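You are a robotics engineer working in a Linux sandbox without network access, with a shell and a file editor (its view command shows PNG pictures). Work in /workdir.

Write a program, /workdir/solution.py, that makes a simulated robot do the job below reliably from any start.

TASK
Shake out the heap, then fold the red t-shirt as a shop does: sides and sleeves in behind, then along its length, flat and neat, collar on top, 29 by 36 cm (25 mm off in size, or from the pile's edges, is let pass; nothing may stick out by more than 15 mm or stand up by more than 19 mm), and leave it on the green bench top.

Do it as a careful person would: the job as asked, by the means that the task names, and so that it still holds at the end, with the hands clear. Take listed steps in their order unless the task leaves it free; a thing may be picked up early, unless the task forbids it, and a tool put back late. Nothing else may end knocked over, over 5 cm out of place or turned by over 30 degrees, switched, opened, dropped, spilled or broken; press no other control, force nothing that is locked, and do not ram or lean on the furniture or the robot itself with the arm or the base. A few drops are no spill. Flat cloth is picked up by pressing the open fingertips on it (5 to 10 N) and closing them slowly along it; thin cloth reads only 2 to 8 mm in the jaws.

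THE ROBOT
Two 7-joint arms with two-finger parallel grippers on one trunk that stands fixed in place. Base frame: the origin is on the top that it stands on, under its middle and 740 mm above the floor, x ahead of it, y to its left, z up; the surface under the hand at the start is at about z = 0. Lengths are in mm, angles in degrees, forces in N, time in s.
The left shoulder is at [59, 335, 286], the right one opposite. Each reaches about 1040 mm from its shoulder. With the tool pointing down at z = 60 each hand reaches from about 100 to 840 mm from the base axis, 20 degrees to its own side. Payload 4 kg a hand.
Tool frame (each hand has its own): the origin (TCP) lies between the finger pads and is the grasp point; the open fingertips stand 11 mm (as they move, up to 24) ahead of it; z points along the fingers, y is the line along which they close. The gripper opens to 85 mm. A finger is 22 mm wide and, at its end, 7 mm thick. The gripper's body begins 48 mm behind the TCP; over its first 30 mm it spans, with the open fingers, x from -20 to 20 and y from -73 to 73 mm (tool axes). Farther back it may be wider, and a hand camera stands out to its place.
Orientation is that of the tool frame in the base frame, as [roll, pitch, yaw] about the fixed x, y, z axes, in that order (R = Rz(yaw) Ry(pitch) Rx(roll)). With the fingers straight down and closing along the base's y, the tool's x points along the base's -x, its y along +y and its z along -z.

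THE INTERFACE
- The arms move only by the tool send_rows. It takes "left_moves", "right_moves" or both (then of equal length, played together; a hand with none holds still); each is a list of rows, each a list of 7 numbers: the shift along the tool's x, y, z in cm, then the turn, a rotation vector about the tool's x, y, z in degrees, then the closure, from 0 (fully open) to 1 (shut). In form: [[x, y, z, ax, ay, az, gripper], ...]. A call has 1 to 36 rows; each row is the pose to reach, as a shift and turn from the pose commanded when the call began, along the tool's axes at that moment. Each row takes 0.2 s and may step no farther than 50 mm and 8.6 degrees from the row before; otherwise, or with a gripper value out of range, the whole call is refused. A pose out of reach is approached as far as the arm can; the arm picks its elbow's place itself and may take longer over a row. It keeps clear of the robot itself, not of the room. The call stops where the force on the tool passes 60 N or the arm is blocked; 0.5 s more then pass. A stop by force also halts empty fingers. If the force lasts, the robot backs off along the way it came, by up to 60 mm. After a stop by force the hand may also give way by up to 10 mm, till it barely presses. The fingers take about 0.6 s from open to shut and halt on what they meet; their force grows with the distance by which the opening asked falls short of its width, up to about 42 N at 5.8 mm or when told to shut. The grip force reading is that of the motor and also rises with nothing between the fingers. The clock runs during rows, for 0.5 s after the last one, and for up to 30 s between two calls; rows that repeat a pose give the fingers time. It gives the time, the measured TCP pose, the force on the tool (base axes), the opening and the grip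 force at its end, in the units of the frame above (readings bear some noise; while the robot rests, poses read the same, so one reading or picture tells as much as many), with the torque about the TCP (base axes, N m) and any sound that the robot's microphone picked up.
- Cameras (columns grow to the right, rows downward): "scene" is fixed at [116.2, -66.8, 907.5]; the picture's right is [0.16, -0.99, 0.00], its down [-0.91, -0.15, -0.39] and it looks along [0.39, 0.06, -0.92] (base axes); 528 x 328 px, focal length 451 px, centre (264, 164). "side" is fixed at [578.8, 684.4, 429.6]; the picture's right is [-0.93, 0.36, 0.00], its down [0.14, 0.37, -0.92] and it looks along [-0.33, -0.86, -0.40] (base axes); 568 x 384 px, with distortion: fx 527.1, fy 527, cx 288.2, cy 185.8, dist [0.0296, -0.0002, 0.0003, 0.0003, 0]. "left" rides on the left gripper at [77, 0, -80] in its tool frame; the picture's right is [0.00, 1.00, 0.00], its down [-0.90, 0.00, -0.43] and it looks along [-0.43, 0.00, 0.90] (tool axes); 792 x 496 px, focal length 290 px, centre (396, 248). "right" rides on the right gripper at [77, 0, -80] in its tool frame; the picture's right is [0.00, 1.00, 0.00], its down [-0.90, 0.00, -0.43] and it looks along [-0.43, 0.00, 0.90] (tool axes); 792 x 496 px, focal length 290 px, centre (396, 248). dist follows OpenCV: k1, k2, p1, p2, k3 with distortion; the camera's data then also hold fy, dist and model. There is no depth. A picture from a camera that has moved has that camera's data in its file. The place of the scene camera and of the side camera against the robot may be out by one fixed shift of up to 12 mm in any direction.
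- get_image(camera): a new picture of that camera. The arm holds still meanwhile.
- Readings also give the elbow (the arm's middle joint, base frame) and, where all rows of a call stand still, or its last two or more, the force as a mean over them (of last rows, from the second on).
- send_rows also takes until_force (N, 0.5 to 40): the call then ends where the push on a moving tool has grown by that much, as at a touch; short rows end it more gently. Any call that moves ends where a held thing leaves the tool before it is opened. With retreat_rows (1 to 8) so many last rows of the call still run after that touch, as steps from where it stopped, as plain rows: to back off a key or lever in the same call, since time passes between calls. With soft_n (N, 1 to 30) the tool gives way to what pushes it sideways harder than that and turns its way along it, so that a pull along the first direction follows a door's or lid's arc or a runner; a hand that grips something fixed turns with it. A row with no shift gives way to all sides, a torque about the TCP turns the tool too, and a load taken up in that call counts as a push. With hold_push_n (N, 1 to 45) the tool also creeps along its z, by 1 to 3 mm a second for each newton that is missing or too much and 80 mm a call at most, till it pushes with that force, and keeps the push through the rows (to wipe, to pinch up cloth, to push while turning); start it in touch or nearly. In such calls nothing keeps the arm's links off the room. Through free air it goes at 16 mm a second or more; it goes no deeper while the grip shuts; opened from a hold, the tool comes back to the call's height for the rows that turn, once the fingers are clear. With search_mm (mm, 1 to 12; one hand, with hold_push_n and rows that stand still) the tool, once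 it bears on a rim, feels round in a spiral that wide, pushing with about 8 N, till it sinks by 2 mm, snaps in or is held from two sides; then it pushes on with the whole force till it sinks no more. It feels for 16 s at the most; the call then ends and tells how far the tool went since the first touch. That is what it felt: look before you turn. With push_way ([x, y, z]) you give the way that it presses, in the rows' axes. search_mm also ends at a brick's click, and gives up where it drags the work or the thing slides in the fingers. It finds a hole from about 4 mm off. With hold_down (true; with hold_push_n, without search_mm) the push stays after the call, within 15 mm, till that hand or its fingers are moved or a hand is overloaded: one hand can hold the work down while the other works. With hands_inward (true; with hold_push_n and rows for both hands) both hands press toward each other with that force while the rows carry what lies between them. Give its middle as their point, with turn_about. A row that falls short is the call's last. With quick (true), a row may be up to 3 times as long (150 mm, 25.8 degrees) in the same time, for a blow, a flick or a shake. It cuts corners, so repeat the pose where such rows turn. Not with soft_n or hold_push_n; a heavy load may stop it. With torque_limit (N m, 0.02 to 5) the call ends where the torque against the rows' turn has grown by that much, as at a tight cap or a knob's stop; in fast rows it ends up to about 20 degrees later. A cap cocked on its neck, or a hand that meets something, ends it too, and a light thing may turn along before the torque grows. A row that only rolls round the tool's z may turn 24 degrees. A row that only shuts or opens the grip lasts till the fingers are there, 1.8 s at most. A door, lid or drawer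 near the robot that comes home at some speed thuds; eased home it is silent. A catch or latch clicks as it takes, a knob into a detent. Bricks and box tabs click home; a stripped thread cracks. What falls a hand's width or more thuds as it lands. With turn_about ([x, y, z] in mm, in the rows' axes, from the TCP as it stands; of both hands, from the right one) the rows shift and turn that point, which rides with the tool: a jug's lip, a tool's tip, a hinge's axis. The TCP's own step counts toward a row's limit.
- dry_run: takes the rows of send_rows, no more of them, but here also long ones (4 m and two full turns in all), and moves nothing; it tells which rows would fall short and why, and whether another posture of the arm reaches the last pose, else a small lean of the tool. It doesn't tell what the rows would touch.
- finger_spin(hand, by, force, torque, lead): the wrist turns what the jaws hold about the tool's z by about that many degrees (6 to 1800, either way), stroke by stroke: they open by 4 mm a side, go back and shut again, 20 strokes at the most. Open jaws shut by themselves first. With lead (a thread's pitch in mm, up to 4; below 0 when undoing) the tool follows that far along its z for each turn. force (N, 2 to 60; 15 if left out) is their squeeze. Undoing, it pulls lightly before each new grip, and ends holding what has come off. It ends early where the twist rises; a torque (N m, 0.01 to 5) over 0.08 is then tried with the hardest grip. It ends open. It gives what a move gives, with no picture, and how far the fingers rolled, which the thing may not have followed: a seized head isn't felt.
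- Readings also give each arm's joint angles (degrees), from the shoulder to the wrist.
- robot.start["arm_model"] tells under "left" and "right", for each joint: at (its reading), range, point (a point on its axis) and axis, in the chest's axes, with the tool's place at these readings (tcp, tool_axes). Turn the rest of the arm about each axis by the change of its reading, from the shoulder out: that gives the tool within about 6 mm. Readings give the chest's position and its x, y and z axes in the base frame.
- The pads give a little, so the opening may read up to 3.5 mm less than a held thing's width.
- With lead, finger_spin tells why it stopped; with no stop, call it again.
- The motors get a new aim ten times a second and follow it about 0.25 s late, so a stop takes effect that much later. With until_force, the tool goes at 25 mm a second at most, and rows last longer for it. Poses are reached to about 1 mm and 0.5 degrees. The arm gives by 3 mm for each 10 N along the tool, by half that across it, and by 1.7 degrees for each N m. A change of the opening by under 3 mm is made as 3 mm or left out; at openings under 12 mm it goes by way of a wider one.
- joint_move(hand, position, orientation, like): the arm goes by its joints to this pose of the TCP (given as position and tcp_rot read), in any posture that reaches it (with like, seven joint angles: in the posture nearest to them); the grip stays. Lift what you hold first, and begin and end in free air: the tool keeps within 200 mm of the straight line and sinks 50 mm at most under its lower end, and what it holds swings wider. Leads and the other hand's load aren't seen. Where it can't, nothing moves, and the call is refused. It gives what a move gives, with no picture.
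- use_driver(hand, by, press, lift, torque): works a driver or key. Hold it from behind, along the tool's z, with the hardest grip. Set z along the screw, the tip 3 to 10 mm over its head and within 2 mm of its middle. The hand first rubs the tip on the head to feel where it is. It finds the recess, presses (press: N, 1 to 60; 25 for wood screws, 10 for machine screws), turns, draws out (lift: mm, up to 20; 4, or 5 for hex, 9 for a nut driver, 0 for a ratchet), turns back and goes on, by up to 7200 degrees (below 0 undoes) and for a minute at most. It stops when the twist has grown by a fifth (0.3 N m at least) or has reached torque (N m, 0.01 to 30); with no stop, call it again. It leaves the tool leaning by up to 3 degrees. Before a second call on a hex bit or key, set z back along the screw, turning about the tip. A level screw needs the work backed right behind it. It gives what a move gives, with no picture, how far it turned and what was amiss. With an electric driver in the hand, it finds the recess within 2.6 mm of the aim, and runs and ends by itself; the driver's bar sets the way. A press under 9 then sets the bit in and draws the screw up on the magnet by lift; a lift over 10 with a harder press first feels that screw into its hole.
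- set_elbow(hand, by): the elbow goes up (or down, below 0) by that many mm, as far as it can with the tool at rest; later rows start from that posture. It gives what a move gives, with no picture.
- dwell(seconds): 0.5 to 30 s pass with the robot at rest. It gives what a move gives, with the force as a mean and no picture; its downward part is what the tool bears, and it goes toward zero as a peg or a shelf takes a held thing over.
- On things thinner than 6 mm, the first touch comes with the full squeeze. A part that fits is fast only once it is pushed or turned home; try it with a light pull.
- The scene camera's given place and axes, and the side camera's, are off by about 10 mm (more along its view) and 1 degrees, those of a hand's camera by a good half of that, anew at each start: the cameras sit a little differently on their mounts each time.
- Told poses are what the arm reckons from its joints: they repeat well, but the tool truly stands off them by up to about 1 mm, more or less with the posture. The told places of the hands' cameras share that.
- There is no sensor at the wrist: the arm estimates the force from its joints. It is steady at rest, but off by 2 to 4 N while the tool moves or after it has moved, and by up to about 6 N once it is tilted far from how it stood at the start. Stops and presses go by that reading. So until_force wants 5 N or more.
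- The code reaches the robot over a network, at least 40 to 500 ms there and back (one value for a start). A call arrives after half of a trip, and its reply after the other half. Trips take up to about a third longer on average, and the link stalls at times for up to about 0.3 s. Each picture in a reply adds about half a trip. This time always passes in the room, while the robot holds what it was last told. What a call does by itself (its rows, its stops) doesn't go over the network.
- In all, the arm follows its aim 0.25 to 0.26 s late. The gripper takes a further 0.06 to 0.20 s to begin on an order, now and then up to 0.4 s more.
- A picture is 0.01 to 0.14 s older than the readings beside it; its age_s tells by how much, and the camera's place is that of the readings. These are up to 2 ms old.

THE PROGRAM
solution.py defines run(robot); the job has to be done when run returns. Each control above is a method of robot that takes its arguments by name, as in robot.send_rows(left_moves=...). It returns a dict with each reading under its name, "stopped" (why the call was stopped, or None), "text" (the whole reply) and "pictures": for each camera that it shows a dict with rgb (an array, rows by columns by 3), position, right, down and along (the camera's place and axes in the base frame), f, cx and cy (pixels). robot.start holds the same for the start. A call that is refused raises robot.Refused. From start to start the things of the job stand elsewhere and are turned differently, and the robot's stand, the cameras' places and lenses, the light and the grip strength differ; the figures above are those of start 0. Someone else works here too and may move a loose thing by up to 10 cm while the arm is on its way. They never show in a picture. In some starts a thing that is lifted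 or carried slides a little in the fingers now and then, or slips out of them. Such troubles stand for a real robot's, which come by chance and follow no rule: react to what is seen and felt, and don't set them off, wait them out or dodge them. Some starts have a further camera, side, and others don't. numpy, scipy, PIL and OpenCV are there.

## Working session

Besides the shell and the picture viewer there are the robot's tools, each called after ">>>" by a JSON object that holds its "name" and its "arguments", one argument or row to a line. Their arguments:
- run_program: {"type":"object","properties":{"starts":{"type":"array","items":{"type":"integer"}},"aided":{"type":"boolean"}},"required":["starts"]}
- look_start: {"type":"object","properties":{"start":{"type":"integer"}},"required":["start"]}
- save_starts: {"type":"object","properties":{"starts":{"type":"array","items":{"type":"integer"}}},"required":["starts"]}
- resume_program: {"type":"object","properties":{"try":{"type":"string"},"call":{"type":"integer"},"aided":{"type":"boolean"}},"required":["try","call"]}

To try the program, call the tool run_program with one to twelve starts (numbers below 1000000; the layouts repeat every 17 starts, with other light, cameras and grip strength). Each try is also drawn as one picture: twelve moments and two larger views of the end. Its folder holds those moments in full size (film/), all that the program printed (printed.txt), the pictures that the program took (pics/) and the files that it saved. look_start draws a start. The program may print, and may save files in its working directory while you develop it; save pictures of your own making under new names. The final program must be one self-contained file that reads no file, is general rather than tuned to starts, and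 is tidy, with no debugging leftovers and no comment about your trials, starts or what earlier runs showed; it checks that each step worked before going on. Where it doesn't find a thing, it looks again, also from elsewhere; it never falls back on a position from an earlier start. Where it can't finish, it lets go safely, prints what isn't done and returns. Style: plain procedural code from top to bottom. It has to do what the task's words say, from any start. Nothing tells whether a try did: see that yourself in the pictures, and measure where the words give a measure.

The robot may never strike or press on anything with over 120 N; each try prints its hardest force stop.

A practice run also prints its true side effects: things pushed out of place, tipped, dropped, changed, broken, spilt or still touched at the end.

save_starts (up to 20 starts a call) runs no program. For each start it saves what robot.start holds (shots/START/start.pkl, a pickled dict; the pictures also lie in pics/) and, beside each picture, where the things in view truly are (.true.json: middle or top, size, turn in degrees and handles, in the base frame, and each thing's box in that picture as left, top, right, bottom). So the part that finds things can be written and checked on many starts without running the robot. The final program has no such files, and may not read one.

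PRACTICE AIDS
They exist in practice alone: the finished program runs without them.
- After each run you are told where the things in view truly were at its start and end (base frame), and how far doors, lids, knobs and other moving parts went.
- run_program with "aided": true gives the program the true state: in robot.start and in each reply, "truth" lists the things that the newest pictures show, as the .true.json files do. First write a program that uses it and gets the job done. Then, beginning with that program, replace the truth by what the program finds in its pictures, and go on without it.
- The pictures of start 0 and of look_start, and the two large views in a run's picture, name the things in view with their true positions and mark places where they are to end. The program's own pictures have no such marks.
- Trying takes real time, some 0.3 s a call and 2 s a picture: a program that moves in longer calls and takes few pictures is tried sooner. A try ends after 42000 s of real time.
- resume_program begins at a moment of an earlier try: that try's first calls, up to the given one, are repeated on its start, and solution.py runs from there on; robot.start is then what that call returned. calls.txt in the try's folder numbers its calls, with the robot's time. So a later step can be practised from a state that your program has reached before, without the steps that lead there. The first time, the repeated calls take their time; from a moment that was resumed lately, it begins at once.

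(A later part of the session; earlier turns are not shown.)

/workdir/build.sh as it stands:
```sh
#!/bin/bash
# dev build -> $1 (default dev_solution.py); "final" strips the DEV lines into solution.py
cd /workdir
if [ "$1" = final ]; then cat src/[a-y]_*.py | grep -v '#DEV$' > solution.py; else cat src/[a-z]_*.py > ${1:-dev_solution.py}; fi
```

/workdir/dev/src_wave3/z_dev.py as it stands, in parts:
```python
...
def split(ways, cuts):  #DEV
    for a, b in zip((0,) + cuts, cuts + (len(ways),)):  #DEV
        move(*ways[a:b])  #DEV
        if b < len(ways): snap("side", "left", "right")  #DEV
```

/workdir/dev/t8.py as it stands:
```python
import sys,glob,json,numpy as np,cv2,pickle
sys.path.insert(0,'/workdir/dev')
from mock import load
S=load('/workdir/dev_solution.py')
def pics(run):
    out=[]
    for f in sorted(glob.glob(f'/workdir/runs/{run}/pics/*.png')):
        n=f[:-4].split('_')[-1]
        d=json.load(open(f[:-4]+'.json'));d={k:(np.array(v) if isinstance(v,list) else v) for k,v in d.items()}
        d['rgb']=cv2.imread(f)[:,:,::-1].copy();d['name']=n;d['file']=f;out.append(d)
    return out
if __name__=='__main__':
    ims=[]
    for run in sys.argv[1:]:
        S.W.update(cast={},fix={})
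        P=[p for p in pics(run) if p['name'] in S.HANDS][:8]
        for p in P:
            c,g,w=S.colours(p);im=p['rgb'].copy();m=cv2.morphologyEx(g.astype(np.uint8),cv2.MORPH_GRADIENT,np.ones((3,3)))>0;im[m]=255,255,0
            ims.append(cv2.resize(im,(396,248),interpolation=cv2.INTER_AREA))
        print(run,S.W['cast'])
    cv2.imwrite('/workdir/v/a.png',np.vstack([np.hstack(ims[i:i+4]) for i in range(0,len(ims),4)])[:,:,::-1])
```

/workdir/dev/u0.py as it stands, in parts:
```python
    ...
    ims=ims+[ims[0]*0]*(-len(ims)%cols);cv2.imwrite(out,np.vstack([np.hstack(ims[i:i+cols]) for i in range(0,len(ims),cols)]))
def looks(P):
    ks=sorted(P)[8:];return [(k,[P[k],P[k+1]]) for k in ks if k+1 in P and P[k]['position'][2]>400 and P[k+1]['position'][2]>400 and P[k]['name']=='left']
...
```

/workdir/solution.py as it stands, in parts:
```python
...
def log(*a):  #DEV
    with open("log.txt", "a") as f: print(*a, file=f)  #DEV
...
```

```bash
cd /workdir; ./build.sh final; cp solution.py dev/solution_wave8.py; python3 - <<'E'
import re,glob,numpy as np,ast
for d in sorted(glob.glob('runs/020_start*')):
    L=open(d+'/log.txt').read().split('\n');out=[];cur=[]
    for i,l in enumerate(L):
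        m=re.match(r'#(stretch|hang_by_side|lay_down|shake_out):\d+ rows (\d+) clock (\S+)',l)
        if m and L[i+1].startswith('    l') and L[i+2].startswith('    r'):
            s=[[ast.literal_eval(x) for x in re.findall(r'\[[^\]]*\]',L[i+k])] for k in(1,2)];w=[re.search(r'w (\S+)',L[i+k])[1] for k in(1,2)]
            v=np.subtract(s[0][0][:2],s[1][0][:2]);n=np.linalg.norm(v);F=(np.subtract(s[1][1],s[0][1])[:2]@v/n)
            if m[1] in('hang_by_side','shake_out'):cur=[f'{float(m[3]):.0f}s {m[1][0].upper()}{w[0]}/{w[1]}'];F0=F;cur.append(f'{n:.0f}')
            elif cur and m[1]=='stretch':cur.append(f'{n:.0f}:{F-F0:.0f}')
            elif cur and s[0][0][2]<200:cur.append(f'->{n:.0f}');out.append(' '.join(cur));cur=None
        m=re.match(r'fit \[(.*)',l)
        if m and out and not out[-1].endswith(')'):
            f=max(re.findall(r'\((-?\d+), (?:np.float64\()?([\d.]+)',l),key=lambda x:int(x[0]));out[-1]+=f' ({f[1]})'
        if re.match('(edge|front|frame)',l):out.append('        '+l[:120]+')')
    print(d[5:],*out,sep='\n    ')
E
```

```text
020_start308
            frame 1 {'cost': 6, 'origin': [175, -148], 'angle': 9, 'extent': 530} [590, 495])
            frame -1 {'cost': 23, 'origin': [195, 104], 'angle': -30, 'extent': 530} [430, 590])
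            frame 0 {'cost': 19, 'origin': [205, -100], 'angle': -6, 'extent': 500} [470, 545])
            frame 0 {'cost': 9, 'origin': [145, -196], 'angle': 0, 'extent': 513} [565, 565])
    120s S3.1/3.1 622 649:2 678:1 706:-3 734:3 748:3 762:6 ->746 (1.0)
            edge [-303, 389] bow 38 share 1.0 M 497)
            front -0.004)
    162s H4.3/3.1 562 590:1 618:4 632:6 ->618 (0.7)
            edge [-4, -4] bow 3 share 0.7 M 501)
            front 0.027)
    196s H2.7/3.1 560 588:0 616:3 631:4 645:7 ->629 (0.67)
            edge [13, 15] bow 8 share 0.67 M 485)
            front -0.054)
    255s S3.5/2.7 642 670:0 698:0 726:0 754:-1 781:3 795:2 823:6 830:6 ->816 (0.98)
            edge [-300, 417] bow 77 share 0.98 M 487)
            front 0.029)
    301s H4.3/3.5 552 581:-0 608:-1 636:5 650:8 ->628 (0.85)
            edge [-18, -40] bow 14 share 0.85 M 491)
            front -0.046)
    342s H3.5/3.1 575 597:-2 ->598 (0.98)
            edge [3, 2] bow 21 share 0.98 M 495)
            front 0.051)
    373s H3.1/3.1 576 597:1 ->598 (0.98)
            edge [-7, -20] bow 10 share 0.98 M 495)
            front -0.031)
    411s H3.1/3.1 584 606:1 ->607 (1.0)
            edge [3, -12] bow 5 share 1.0 M 483)
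            front 0.016)
    451s H2.7/3.5 574 597:0 ->596 (0.99)
            edge [15, -10] bow 6 share 0.99 M 471)
            front -0.032)
    488s H3.1/3.1 577 598:1 ->598 (0.95)
            edge [11, -13] bow 8 share 0.95 M 463)
            front 0.047)
    519s H3.1/3.1 567 595:0 597:1 ->596 (0.86)
            edge [16, -9] bow 7 share 0.86 M 455)
            front -0.041)
    562s H2.3/3.1 562 590:-1 597:-1 ->596 (0.7)
            edge [18, 35] bow 5 share 0.7 M 485)
            front 0.031)
    624s S2.7/3.1 631 660:-2 688:-2 716:0 744:-1 772:3 786:5 800:7 ->782
020_start309
            frame 1 {'cost': 202, 'origin': [100, 152], 'angle': -6, 'extent': 393} [385, 425])
            frame -1 {'cost': 192, 'origin': [100, 152], 'angle': -6, 'extent': 433} [385, 445])
            frame 0 {'cost': 135, 'origin': [135, 128], 'angle': 6, 'extent': 375} [415, 335])
            frame 0 {'cost': 101, 'origin': [105, 164], 'angle': -3, 'extent': 408} [390, 425])
    141s S2.4/4.8 551 579:-3 607:-2 635:-1 664:-2 692:0 720:5 734:6 748:9 ->722 (0.81)
            edge [-117, 278] bow 104 share 0.81 M 433)
            front -0.038)
    197s H1.7/3.6 514 542:2 570:1 598:5 612:9 ->585 (0.78)
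            edge [64, -24] bow 14 share 0.78 M 461)
            front -0.007)
    247s H3.6/2.9 576 603:-1 631:1 660:3 666:5 ->657 (0.89)
            edge [54, -1] bow 4 share 0.89 M 397)
            front -0.034)
    293s H2.9/3.6 566 594:2 596:2 ->596 (0.86)
            edge [5, 1] bow 4 share 0.86 M 355)
            front 0.042)
    339s H3.1/4.1 552 580:4 594:6 596:6 ->583 (0.84)
            edge [44, 5] bow 6 share 0.84 M 391)
            front -0.073)
    376s H3.6/3.6 551 579:-2 596:-0 ->596 (0.78)
            edge [29, -16] bow 7 share 0.78 M 395)
            front -0.051)
    447s S2.9/2.4 567 595:1 623:2 651:3 666:2 694:2 722:3 736:6 ->722 (0.63)
            edge [-49, 492] bow 39 share 0.63 M 481)
            front -0.073)
    496s H3.1/4.1 518 546:-0 574:2 602:10 ->572 (0.57)
            edge [-643, 649] bow 177 share 0.57 M 487)
            front -0.036)
    552s H3.6/2.4 410 438:1 467:2 494:7 ->476 (0.7)
    657s S3.6/3.6 583 611:-1 640:1 668:2 696:3 710:2 738:3 752:6 ->738
020_start314
            frame 1 {'cost': 172, 'origin': [120, 164], 'angle': -15, 'extent': 510} [560, 400])
            frame -1 {'cost': 110, 'origin': [115, 176], 'angle': -12, 'extent': 423} [455, 415])
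            frame 0 {'cost': 68, 'origin': [170, 260], 'angle': -15, 'extent': 460} [540, 380])
            frame 0 {'cost': 45, 'origin': [140, 224], 'angle': -15, 'extent': 480} [560, 400])
    132s S2.6/2.3 581 609:0 638:0 666:1 693:1 722:5 735:8 ->712 (1.0)
            edge [171, -80] bow 4 share 1.0 M 463)
            front 0.001)
    209s S2.0/4.0 584 612:-0 640:0 669:1 696:1 724:4 739:5 752:7 ->735 (0.98)
            edge [-250, 383] bow 71 share 0.98 M 495)
            front -0.011)
    254s H2.3/3.6 533 561:0 589:1 616:4 631:9 ->605 (0.75)
            edge [-5, 35] bow 6 share 0.75 M 489)
            front -0.018)
    297s H4.0/3.6 542 569:1 597:1 626:9 ->597 (1.0)
            edge [-26, 53] bow 6 share 1.0 M 501)
            front 0.053)
    336s H3.3/3.3 580 600:1 ->601 (0.94)
            edge [21, -5] bow 14 share 0.94 M 485)
            front -0.033)
    373s H3.3/3.3 581 603:1 ->603 (0.97)
            edge [6, 24] bow 10 share 0.97 M 489)
            front 0.056)
    408s H2.6/5.3 580 602:-1 ->603 (0.97)
            edge [-12, -9] bow 4 share 0.97 M 487)
            front -0.024)
020_start318
            frame 1 {'cost': 42, 'origin': [200, 140], 'angle': 6, 'extent': 500} [545, 480])
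            frame -1 {'cost': 8, 'origin': [195, 260], 'angle': -12, 'extent': 530} [465, 590])
            frame 0 {'cost': 17, 'origin': [220, 224], 'angle': -6, 'extent': 490} [450, 530])
            frame 0 {'cost': 10, 'origin': [160, 188], 'angle': 0, 'extent': 503} [550, 550])
    120s S2.8/2.8 643 671:-0 699:0 727:0 755:3 768:2 796:3 811:5 825:7 ->808 (1.0)
            edge [-267, 385] bow 51 share 1.0 M 489)
            front -0.034)
    162s H3.1/3.1 582 611:2 638:7 ->621 (0.97)
            edge [11, -17] bow 7 share 0.97 M 483)
            front -0.058)
    195s H3.9/3.1 545 572:-1 596:2 ->596 (0.96)
            edge [4, 13] bow 3 share 0.96 M 493)
            front -0.014)
020_start320
            frame 1 {'cost': 279, 'origin': [120, 224], 'angle': -3, 'extent': 463} [490, 390])
            frame -1 {'cost': 366, 'origin': [115, 284], 'angle': -48, 'extent': 500} [515, 545])
            frame 0 {'cost': 106, 'origin': [140, 188], 'angle': -24, 'extent': 400} [475, 325])
            frame 0 {'cost': 75, 'origin': [130, 248], 'angle': -9, 'extent': 440} [520, 360])
    133s S3.9/3.6 536 565:0 594:-1 620:4 635:2 663:2 691:2 719:8 ->698 (0.82)
            edge [207, -4] bow 8 share 0.82 M 501)
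            front 0.001)
    206s S3.6/4.5 580 609:0 637:-2 664:1 693:6 707:7 ->690 (0.59)
            edge [57, 291] bow 53 share 0.59 M 495)
            front -0.026)
    250s H3.6/3.6 428 456:-1 484:-2 512:-1 540:3 554:-1 582:2 602:-0 ->602 (0.92)
            edge [-232, 454] bow 73 share 0.92 M 499)
            front -0.042)
    322s S3.6/4.8 545 573:-0 601:2 629:5 644:8 ->619 (0.96)
            edge [2057, -6237] bow 589 share 0.96 M 135)
            front 0.001)
    404s S4.5/3.9 588 615:1 644:0 672:1 700:4 714:3 728:6 ->713 (0.99)
            edge [-517, 2709] bow 486 share 0.99 M 135)
            front 0.001)
    514s S4.5/3.9 635 663:3 676:2 705:5 718:7 ->700 (0.78)
            edge [-295, 318] bow 74 share 0.78 M 509)
            front 0.005)
    556s H3.9/3.9 566 594:4 608:3 622:7 ->605 (0.99)
            edge [2, 12] bow 9 share 0.99 M 497)
            front 0.047)
    595s H3.9/2.7 577 599:1 ->600
020_start322
            frame 1 {'cost': 10, 'origin': [165, -160], 'angle': 15, 'extent': 530} [590, 435])
            frame -1 {'cost': 43, 'origin': [145, 92], 'angle': -27, 'extent': 530} [430, 590])
            frame 0 {'cost': 25, 'origin': [175, -136], 'angle': -6, 'extent': 490} [450, 530])
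            frame 0 {'cost': 14, 'origin': [160, -172], 'angle': -3, 'extent': 483} [485, 520])
    236s S3.2/3.6 550 578:-1 606:-2 634:-2 662:2 691:3 705:4 719:8 ->696 (0.82)
            edge [165, 72] bow 6 share 0.82 M 493)
            front -0.029)
    275s H3.2/3.6 584 612:1 641:2 668:8 ->647 (0.99)
            edge [-154, 161] bow 10 share 0.99 M 487)
            front 0.03)
    320s H3.6/3.6 556 585:2 596:2 ->596 (0.89)
            edge [33, -10] bow 3 share 0.89 M 507)
            front -0.047)
    364s H2.9/3.2 571 596:1 ->596 (0.99)
            edge [3, -13] bow 3 share 0.99 M 485)
            front 0.058)
    399s H3.6/3.6 574 596:2 ->596 (1.0)
            edge [-8, -11] bow 5 share 1.0 M 473)
            front -0.03)
```

```bash
cd /workdir && python3 - <<'E'
import cv2,glob,numpy as np
for out,runs in (('a',(308,309)),('b',(320,314,318,322))):
    ims=[]
    for r in runs:
        for f in sorted(glob.glob(f'/workdir/runs/020_start{r}/s*.jpg')):
            im=cv2.imread(f);t=im[15:32,:150]
            ims.append((r,f,im))
    print(out,len(ims))
E
grep -n "^=====\|^chord" runs/020_start308/log.txt | cut -c1-90
```

```text
a 47
b 79
41:===== {'folds': 0, 'hangs': 0, 'stuck': 0} 18.6
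66:chord 437 2.0
87:chord 632 3.1
130:===== {'folds': 0, 'hangs': 0, 'stuck': 0} 142.2
176:===== {'folds': 0, 'hangs': 1, 'stuck': 0} 181.0
226:===== {'folds': 0, 'hangs': 5, 'stuck': 0} 216.8
257:chord 652 2.7
310:===== {'folds': 0, 'hangs': 0, 'stuck': 0} 281.4
362:===== {'folds': 0, 'hangs': 1, 'stuck': 0} 322.7
402:===== {'folds': 0, 'hangs': 2, 'stuck': 0} 359.4
442:===== {'folds': 0, 'hangs': 3, 'stuck': 0} 397.5
481:===== {'folds': 0, 'hangs': 4, 'stuck': 0} 428.1
521:===== {'folds': 0, 'hangs': 5, 'stuck': 0} 474.7
560:===== {'folds': 0, 'hangs': 6, 'stuck': 0} 505.8
603:===== {'folds': 0, 'hangs': 7, 'stuck': 0} 539.8
645:===== {'folds': 0, 'hangs': 8, 'stuck': 0} 580.0
677:chord 642 3.1
725:===== {'folds': 0, 'hangs': 0, 'stuck': 0} 648.0
```

```bash
cd /workdir && ls -l --time-style=full-iso runs/020_start*/log.txt | awk '{print $7,$9}' | cut -c1-8,19-; cat > dev/w8.py <<'E'
import cv2,glob,numpy as np,sys,re
# sheet of the hang / no fit / fold views of logged runs
ims=[]
for r in sys.argv[3:]:
    d=glob.glob(f'/workdir/runs/02*_start{r}')[0]
    for f in sorted(glob.glob(d+'/s*.jpg')):
        im=cv2.imread(f);b=(im[16:32,:140].min(2)>200).any(0);w=np.nonzero(b)[0].max() if b.any() else 0
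        ims.append((r,f,w,im))
print([(f[-6:-4],w) for r,f,w,im in ims])
E
python3 dev/w8.py a 5 308
```

```text
23:52:38 runs/020_start308/log.txt
00:05:05 runs/020_start309/log.txt
22:59:51 runs/020_start314/log.txt
22:12:18 runs/020_start318/log.txt
23:42:29 runs/020_start320/log.txt
23:13:29 runs/020_start322/log.txt
[('01', np.int64(72)), ('02', np.int64(80)), ('03', np.int64(52)), ('04', np.int64(80)), ('05', np.int64(62)), ('06', np.int64(90)), ('07', np.int64(76)), ('08', np.int64(76)), ('09', np.int64(82)), ('10', np.int64(90)), ('11', np.int64(62)), ('12', np.int64(90)), ('13', np.int64(76)), ('14', np.int64(76)), ('15', np.int64(76)), ('16', np.int64(76)), ('17', np.int64(76)), ('18', np.int64(76)), ('19', np.int64(76)), ('20', np.int64(76)), ('21', np.int64(82)), ('22', np.int64(90)), ('23', np.int64(62)), ('24', np.int64(90))]
```

```bash
cd /workdir && sed -i 's/def looks(P):/def looks(P,gap=(1,2)):/; s/return \[(k,\[P\[k\],P\[k+1\]\]) for k in ks if k+1 in P and P\[k\]\[.position.\]\[2\]>400 and P\[k+1\]\[.position.\]\[2\]>400 and/return [(k,[P[k],P[k+g]]) for k in ks for g in gap if k+g in P and P[k+g]["name"]=="right" and P[k]["position"][2]>400 and P[k+g]["position"][2]>400 and/' dev/u0.py && OMP_NUM_THREADS=1 python3 dev/u0.py a.png 020_start308 020_start309 020_start320
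```

```text
020_start308 {'angle': 0.0, 'front': -47.0, 'wall': 742.0, 'right': -845.0, 'left': 444.0}
020_start309 {'angle': -0.0, 'front': -252.0, 'wall': 542.0, 'right': -740.0, 'left': 545.0}
020_start320 {'angle': -45.0, 'front': -346.0, 'wall': 442.0, 'right': -638.0, 'left': 645.0}
```

View /workdir/v/a.png

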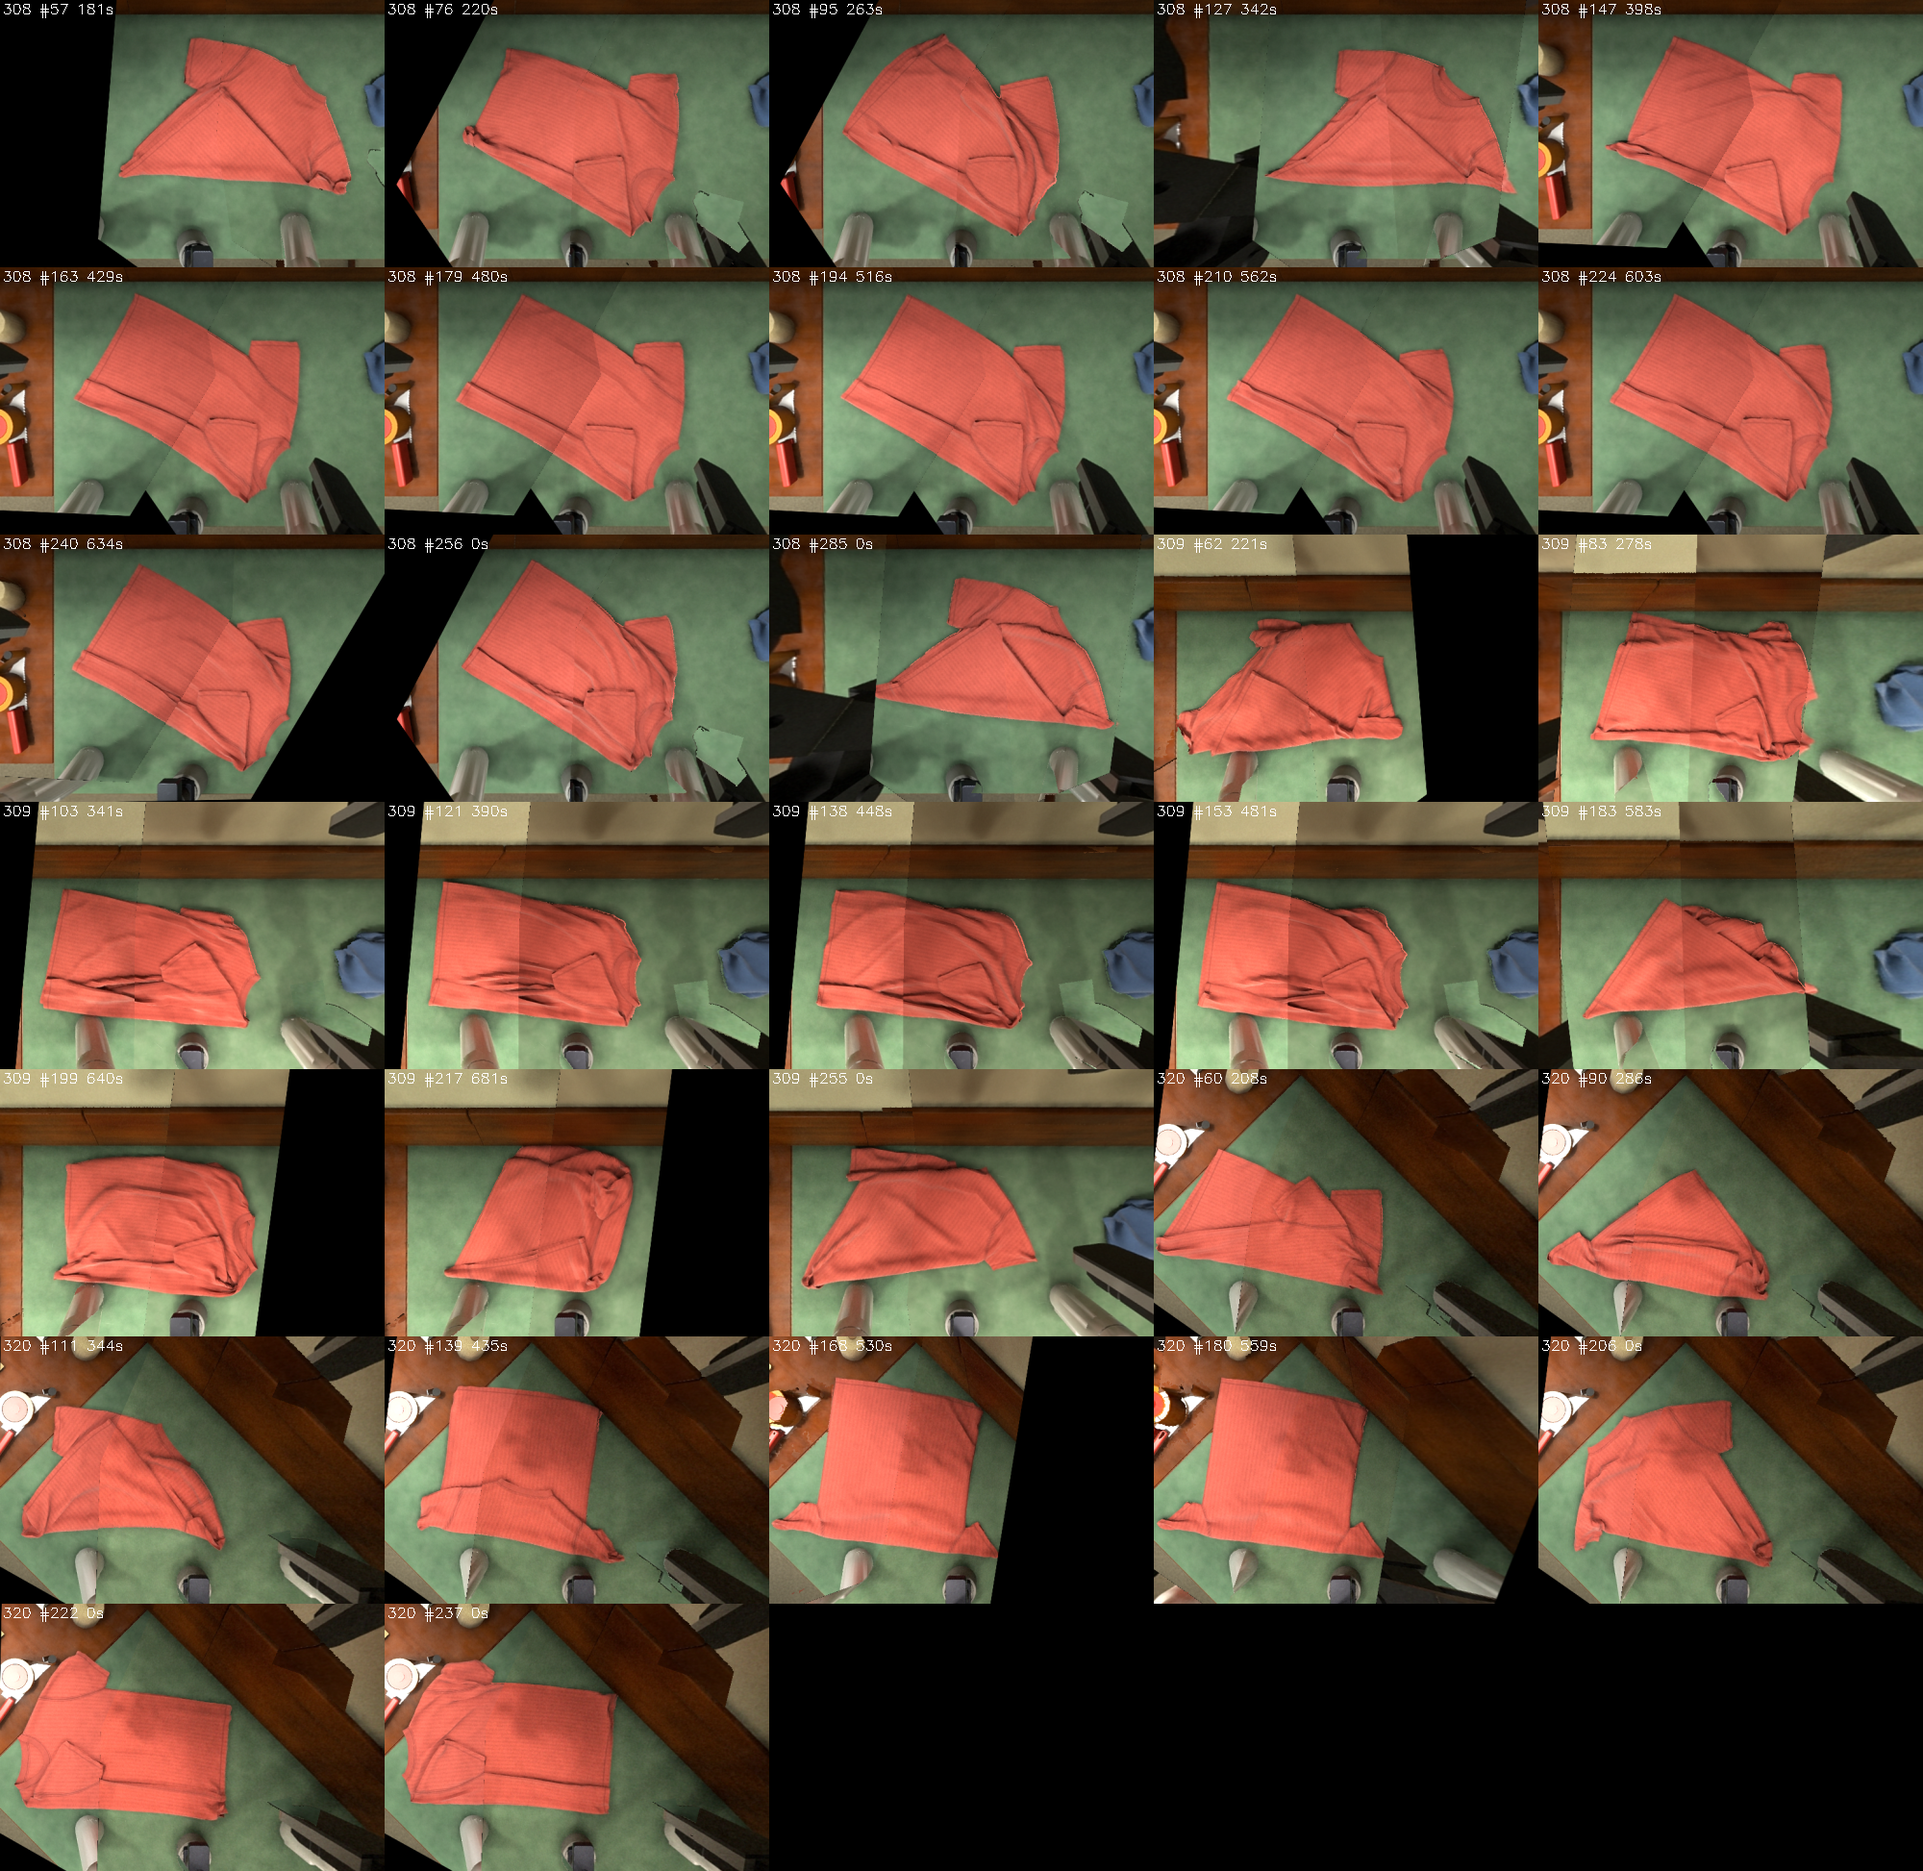

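```bash
cd /workdir && cat dev/u2.py | cut -c1-260; for r in 314 318 322; do ls runs/020_start$r/pics | grep png | tail -14 | tr '\n' ' '; echo; done; grep -E '^(neck|side|=====|fit)' runs/020_start318/log.txt | cut -c1-150; echo; grep -E '^(neck|side|=====|fit|chord|TROUBLE)' runs/020_start320/log.txt | cut -c1-170
```

```text
# hires merged top views: size cols run:idx:idx ...
import sys; sys.path.insert(0,'/workdir/dev')
from u0 import *
def merged(pp,c,w,h,s,ang=0,z=2.):
    u,v=np.meshgrid(np.arange(w),np.arange(h));pts=(c+np.dstack([(h/2-v)*s,(w/2-u)*s])@S.axes_of(ang)).astype(np.float32)
    ims=np.array([S.sample(p,np.ascontiguousarray(p['rgb']),pts,z) for p in pp]);fr=np.array([S.sample(p,p['free'].astype(np.float32),pts,z) for p in pp])
    near=np.array([1e6/(((pts-np.float32(p['position'][:2]))**2).sum(-1)+p['position'][2]**2) for p in pp])*(fr+.01*(ims.max(-1)>0))
    im=np.take_along_axis(ims,near.argmax(0)[None,...,None],0)[0]
    return np.ascontiguousarray(np.uint8(np.clip(im*1.35,0,255))[:,:,::-1])
if __name__=='__main__':
    ims=[];size=int(sys.argv[1])
    for a in sys.argv[3:]:
        run,*ks=a.split(':');P,T=setup(run)
        for k in map(int,ks):
            pp=[P[k]]+([P[k+1]] if k+1 in P else []);o=S.outline_of(S.shirt_mask(pp));c=(o.min(0)+o.max(0))/2
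            im=merged(pp,c,660,520 if size>600 else 660,size/660);cv2.putText(im,f'{run[-3:]} #{k}',(2,14),0,.5,(255,255,255));ims.append(im)
    sheet(ims,int(sys.argv[2]))
156_left.png 157_right.png 159_left.png 160_right.png 169_left.png 170_right.png 172_right.png 173_left.png 179_left.png 180_right.png 182_right.png 183_left.png 206_left.png 207_right.png 
078_left.png 079_right.png 081_left.png 082_right.png 095_left.png 096_right.png 098_right.png 100_left.png 107_left.png 108_right.png 111_right.png 112_left.png 135_left.png 136_right.png 
167_left.png 168_right.png 170_right.png 171_left.png 178_left.png 179_right.png 181_right.png 182_left.png 190_left.png 191_right.png 193_left.png 194_right.png 217_left.png 218_right.png 
===== {'folds': 0, 'hangs': 0, 'stuck': 0} 21.9
===== {'folds': 0, 'hangs': 0, 'stuck': 0} 142.6
fit [(1450, np.float64(1.0), [40, 518, -28]), (246, np.float64(0.41), [107, 530, 302]), (361, np.float64(0.56), [247, -17, 365])]
neck -0.014
side 1 1.0 0 [153.  66.] True True turn 45
side -1 1.0 0 [153.  66.] True True turn 167
===== {'folds': 0, 'hangs': 1, 'stuck': 0} 181.6
fit [(1362, np.float64(0.97), [345, 249, -139]), (597, np.float64(0.76), [192, 266, 532]), (224, np.float64(0.37), [72, 595, 122])]
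neck -0.048
side 1 0.89 1.0 [153.  66.] True True turn 2
side -1 0 0 [338. 188.] True True turn 164
===== {'folds': 0, 'hangs': 2, 'stuck': 0} 214.3
fit [(1322, np.float64(0.96), [-12, 255, -121]), (437, np.float64(0.71), [196, 231, 540]), (321, np.float64(0.42), [58, 543, 108])]
neck -0.004
===== {'folds': 1, 'hangs': 2, 'stuck': 0} 240.4
===== {'folds': 2, 'hangs': 2, 'stuck': 0} 303.8

===== {'folds': 0, 'hangs': 0, 'stuck': 0} 20.1
chord 454 7.2
chord 547 3.6
===== {'folds': 0, 'hangs': 0, 'stuck': 0} 158.3
fit [(852, np.float64(0.82), [330, -2, -63]), (699, np.float64(0.73), [176, 198, 572]), (308, np.float64(0.44), [81, 449, 176])]
side 1 1.0 0.98 [153.  66.] True True turn 21
side -1 0 0 [338. 188.] True True turn 173
chord 591 3.6
===== {'folds': 0, 'hangs': 0, 'stuck': 0} 228.3
fit [(505, np.float64(0.62), [16, 173, -95]), (572, np.float64(0.59), [151, 227, 436]), (483, np.float64(0.77), [217, -118, 523])]
neck -0.006
side 1 0 0 [338. 188.] True True turn 141
side -1 1.0 0 [262.66666667 137.33333333] True True turn 45
===== {'folds': 0, 'hangs': 1, 'stuck': 0} 271.8
fit [(961, np.float64(0.92), [48, 449, 43]), (330, np.float64(0.44), [141, 351, 472]), (120, np.float64(0.37), [197, -56, 545])]
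neck -0.032
side 1 1.0 0 [153.  66.] True True turn 95
side -1 0.78 0 [153.  66.] True True turn 164
chord 555 3.6
===== {'folds': 0, 'hangs': 0, 'stuck': 0} 343.9
fit [(1056, np.float64(0.96), [262, -63, 251]), (153, np.float64(0.39), [122, 403, 353]), (569, np.float64(0.54), [58, 570, 3])]
side 1 0 1.0 [338. 188.] True True turn 27
side -1 0 0.95 [338. 188.] True True turn 70
chord 598 4.5
===== {'folds': 0, 'hangs': 0, 'stuck': 0} 431.1
fit [(1148, np.float64(0.99), [261, -55, 268]), (125, np.float64(0.38), [44, 370, 34]), (-346, np.float64(0.0), [198, 178, -37])]
side 1 0 1.0 [338. 188.] True True turn 28
side -1 0 0.92 [338. 188.] True True turn 62
TROUBLE the way is not free
===== {'folds': 0, 'hangs': 0, 'stuck': 0.5} 462.9
chord 644 4.8
===== {'folds': 0, 'hangs': 0, 'stuck': 0} 534.4
fit [(976, np.float64(0.78), [126, 493, 402]), (358, np.float64(0.47), [56, 402, 57]), (-380, np.float64(0.01), [216, 174, -76])]
neck 0.025
side 1 0.92 0 [153.  66.] True True turn 166
side -1 1.0 0 [153.  66.] True True turn 50
===== {'folds': 0, 'hangs': 1, 'stuck': 0} 574.4
fit [(1457, np.float64(0.99), [175, 289, 570]), (348, np.float64(0.66), [329, 84, -63]), (399, np.float64(0.46), [108, 493, 276])]
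neck 0.07
side 1 0 0 [338. 188.] True True turn 135
side -1 1.0 1.0 [153.  66.] True True turn 2
===== {'folds': 0, 'hangs': 2, 'stuck': 0} 613.2
```

```bash
cd /workdir && OMP_NUM_THREADS=1 python3 dev/u2.py 520 3 020_start314:206 020_start318:135 020_start322:217 && cp v/a.png v/b.png && OMP_NUM_THREADS=1 python3 dev/u2.py 900 3 020_start318:59:78:95 020_start314:169 020_start322:167:178; ls runs/020_start318/pics | grep png | sed -n '13,24p' | tr '\n' ' '
```

```text
028_right.png 038_left.png 041_left.png 059_left.png 060_right.png 063_left.png 064_right.png 078_left.png 079_right.png 081_left.png 082_right.png 095_left.png 
```

View /workdir/v/b.png

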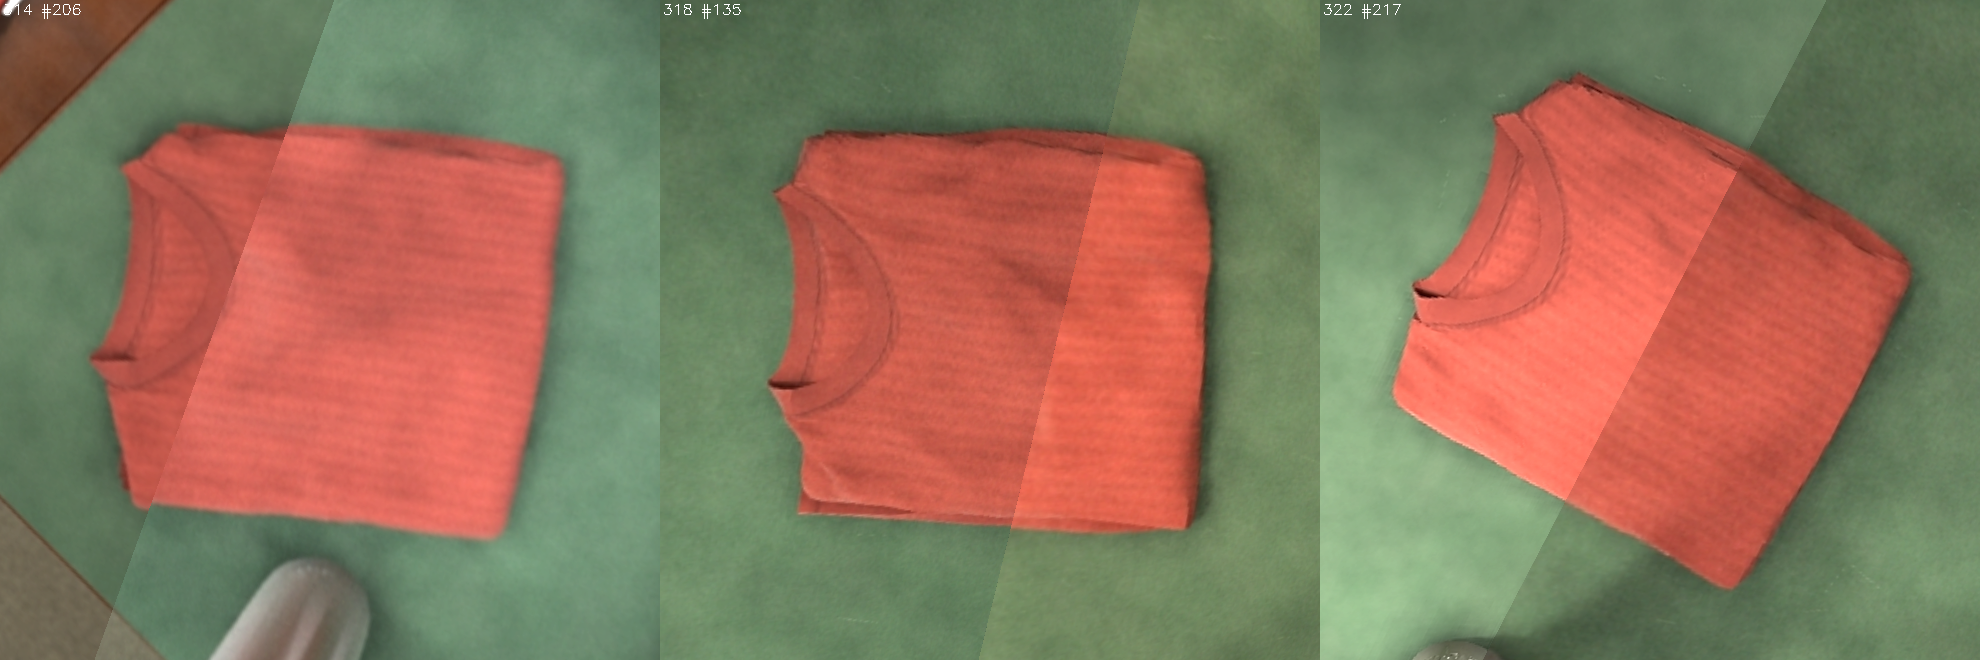

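View /workdir/v/a.png

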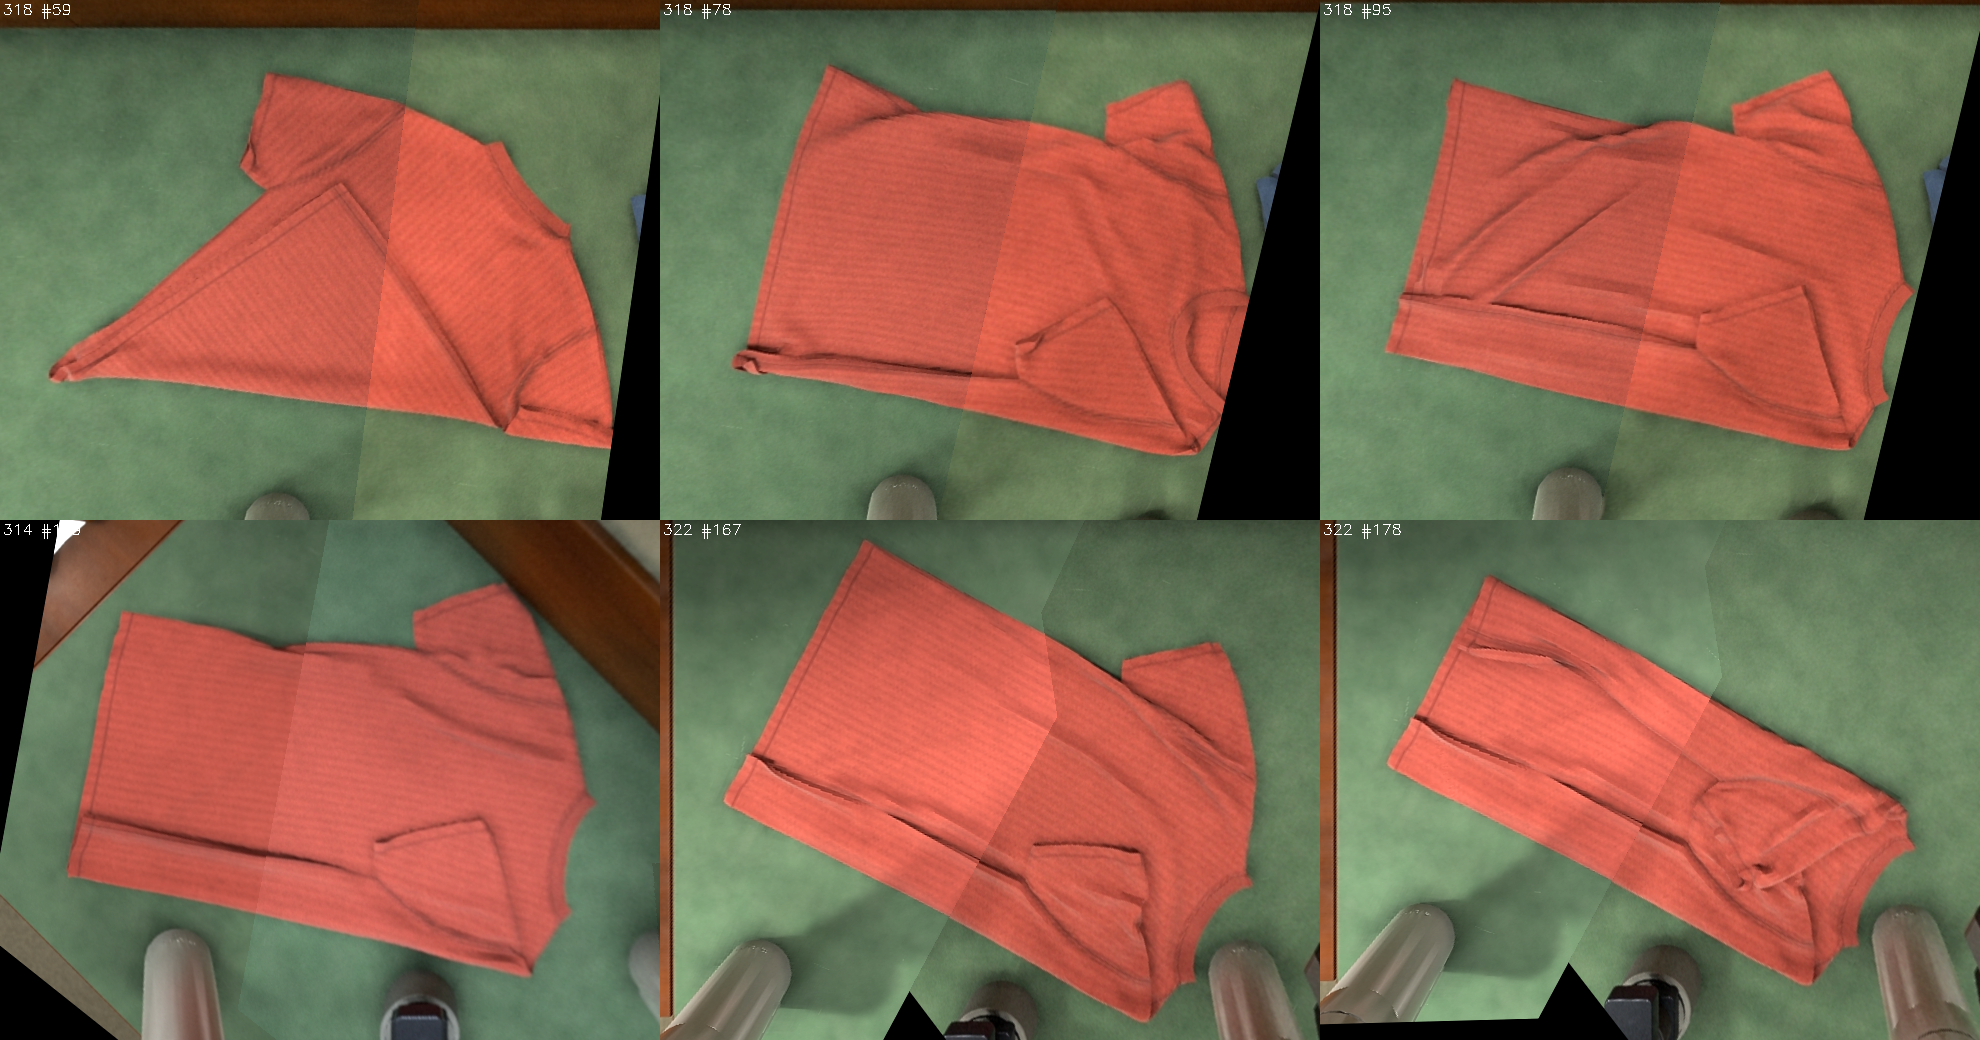

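```bash
cd /workdir && grep -hE '^(strip|pile|pat)' runs/020_start3{14,18,22}/log.txt | grep -v '^pat.* 0$' | cut -c1-150; grep -B14 -A1 '^TROUBLE' runs/020_start322/log.txt | tail -17 | cut -c1-260; echo; grep -B9 -A1 '^TROUBLE' runs/020_start320/log.txt | cut -c1-260; OMP_NUM_THREADS=1 python3 dev/u2.py 800 3 020_start318:107 020_start314:179 020_start320:237:222 020_start309:121:153
```

```text
strip [680, 296] [14, 3] [2, 4] widths [289, 292, 289, 290, 292, 293, 289, 282, 266]
pat [[409, 330], [172, 386]] 1
pat [[390, 249], [153, 305]] 1
pat [[374, 179], [136, 235]] 1
pat [[364, 137], [126, 193]] 1
pat [[290, 160], [125, 212]] 1
pat [[374, 154], [202, 181]] 3
pat [[394, 450], [188, 468]] 24
pat [[431, 410], [239, 487]] 5
pat [[409, 330], [172, 386]] 2
pat [[290, 160], [125, 212]] 2
pile [360, 307] [2, 2] [16, 2] widths [308, 309, 306, 301]
strip [683, 296] [15, 3] [6, 2] widths [285, 285, 281, 283, 292, 298, 300, 295, 296]
pat [[388, 254], [223, 308]] 25
pat [[495, 543], [288, 563]] 16
pat [[531, 503], [339, 581]] 10
pat [[509, 423], [272, 481]] 4
pat [[489, 343], [252, 401]] 4
pat [[472, 273], [235, 331]] 1
pat [[388, 254], [223, 308]] 4
pile [345, 307] [1, 2] [12, 2] widths [306, 309, 302, 298]
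strip [687, 291] [20, 2] [2, 4] widths [283, 285, 282, 282, 284, 290, 290, 293, 293]
strip [693, 291] [20, 1] [3, 3] widths [281, 281, 281, 283, 284, 290, 291, 293, 294]
pat [[530, 236], [363, 359]] 2
pat [[410, 2], [251, 72]] 1
pat [[410, 2], [251, 72]] 1
pile [352, 301] [2, 5] [13, 1] widths [298, 304, 304, 297]
--
choose of 4 [(0, 0, 0)] 
#travel:912 rows 12 clock 443.4 dt 3.2 real 11 miss 1  
    l [481, 135, 450, -117, 85, 0, 0] F [-1.2, 1.9, 0.7] w 85.2 q [8, 20, -28, 56, 11, 100, 85]
    r [452, -276, 450, 63, 85, 0, 0] F [-0.5, -0.3, -0.2] w 85.2 q [36, 10, 38, 69, -7, 100, 63]
elbow left [8, 20, -28, 56, 11, 100, 85] [8, 20, -28, 56, 11, 100, 85] 444.3
===== {'folds': 1, 'hangs': 4, 'stuck': 0} 444.3
strip [687, 291] [20, 2] [2, 4] widths [283, 285, 282, 282, 284, 290, 290, 293, 293]
choose of 32 [(26, 3, 0)] right joint 4 4 row 18 at [228, -296, 17, -26, 34, 9, 0]
#reach:987 rows 15 clock 450.3 dt 6.9 real 22 miss 3  
    l [27, -201, 110, -24, 42, -2, -5] F [-0.4, 1.1, 1.1] w 40.8 q [108, 38, 19, 86, -9, 55, -64]
    r [216, -319, 110, -26, 42, 11, -1] F [1.7, -0.4, 0.4] w 42.0 q [26, 10, 44, 141, -18, 48, 7]
unmoved right 0 0 4001
unmoved left 0 0 4523
risk 29 strain 1.4 left room -22 row 3 at [27, -201, -1, -24, 42, -2, -5]; right joint 4 4 row 11 at [223, -304, 15, -26, 0, 11, -1]
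TROUBLE the way is not free
#let_go:1080 rows 4 clock 452.0 dt 1.7 real 6 miss 1  

choose of 1 [(0, 0, 0)] 
#travel:912 rows 4 clock 435.3 dt 7.8 real 29 miss 1  
    l [515, 379, 330, -99, 85, 0, 0] F [-0.2, -0.5, -0.3] w 85.2 q [-22, 22, -24, 75, 9, 85, 98]
    r [320, -130, 360, -90, 85, 0, 0] F [-0.4, -0.2, -2.5] w 85.2 q [14, 3, -26, 92, 4, 85, -131]
choose of 4 [(0, 7, 1)] 
#reach:987 rows 23 clock 441.5 dt 6.2 real 24 miss 3  
    l [94, -100, 190, 61, 42, 14, -7] F [0.9, -0.6, 0.5] w 42.3 q [108, 34, 29, 82, -7, 80, -140]
unmoved left 0 0 1803
risk 40 strain 2.5 left room -24 row 5 at [94, -103, 1, 61, 42, 14, -7]
TROUBLE the way is not free
#let_go:1080 rows 4 clock 444.8 dt 3.3 real 14 miss 1  
```

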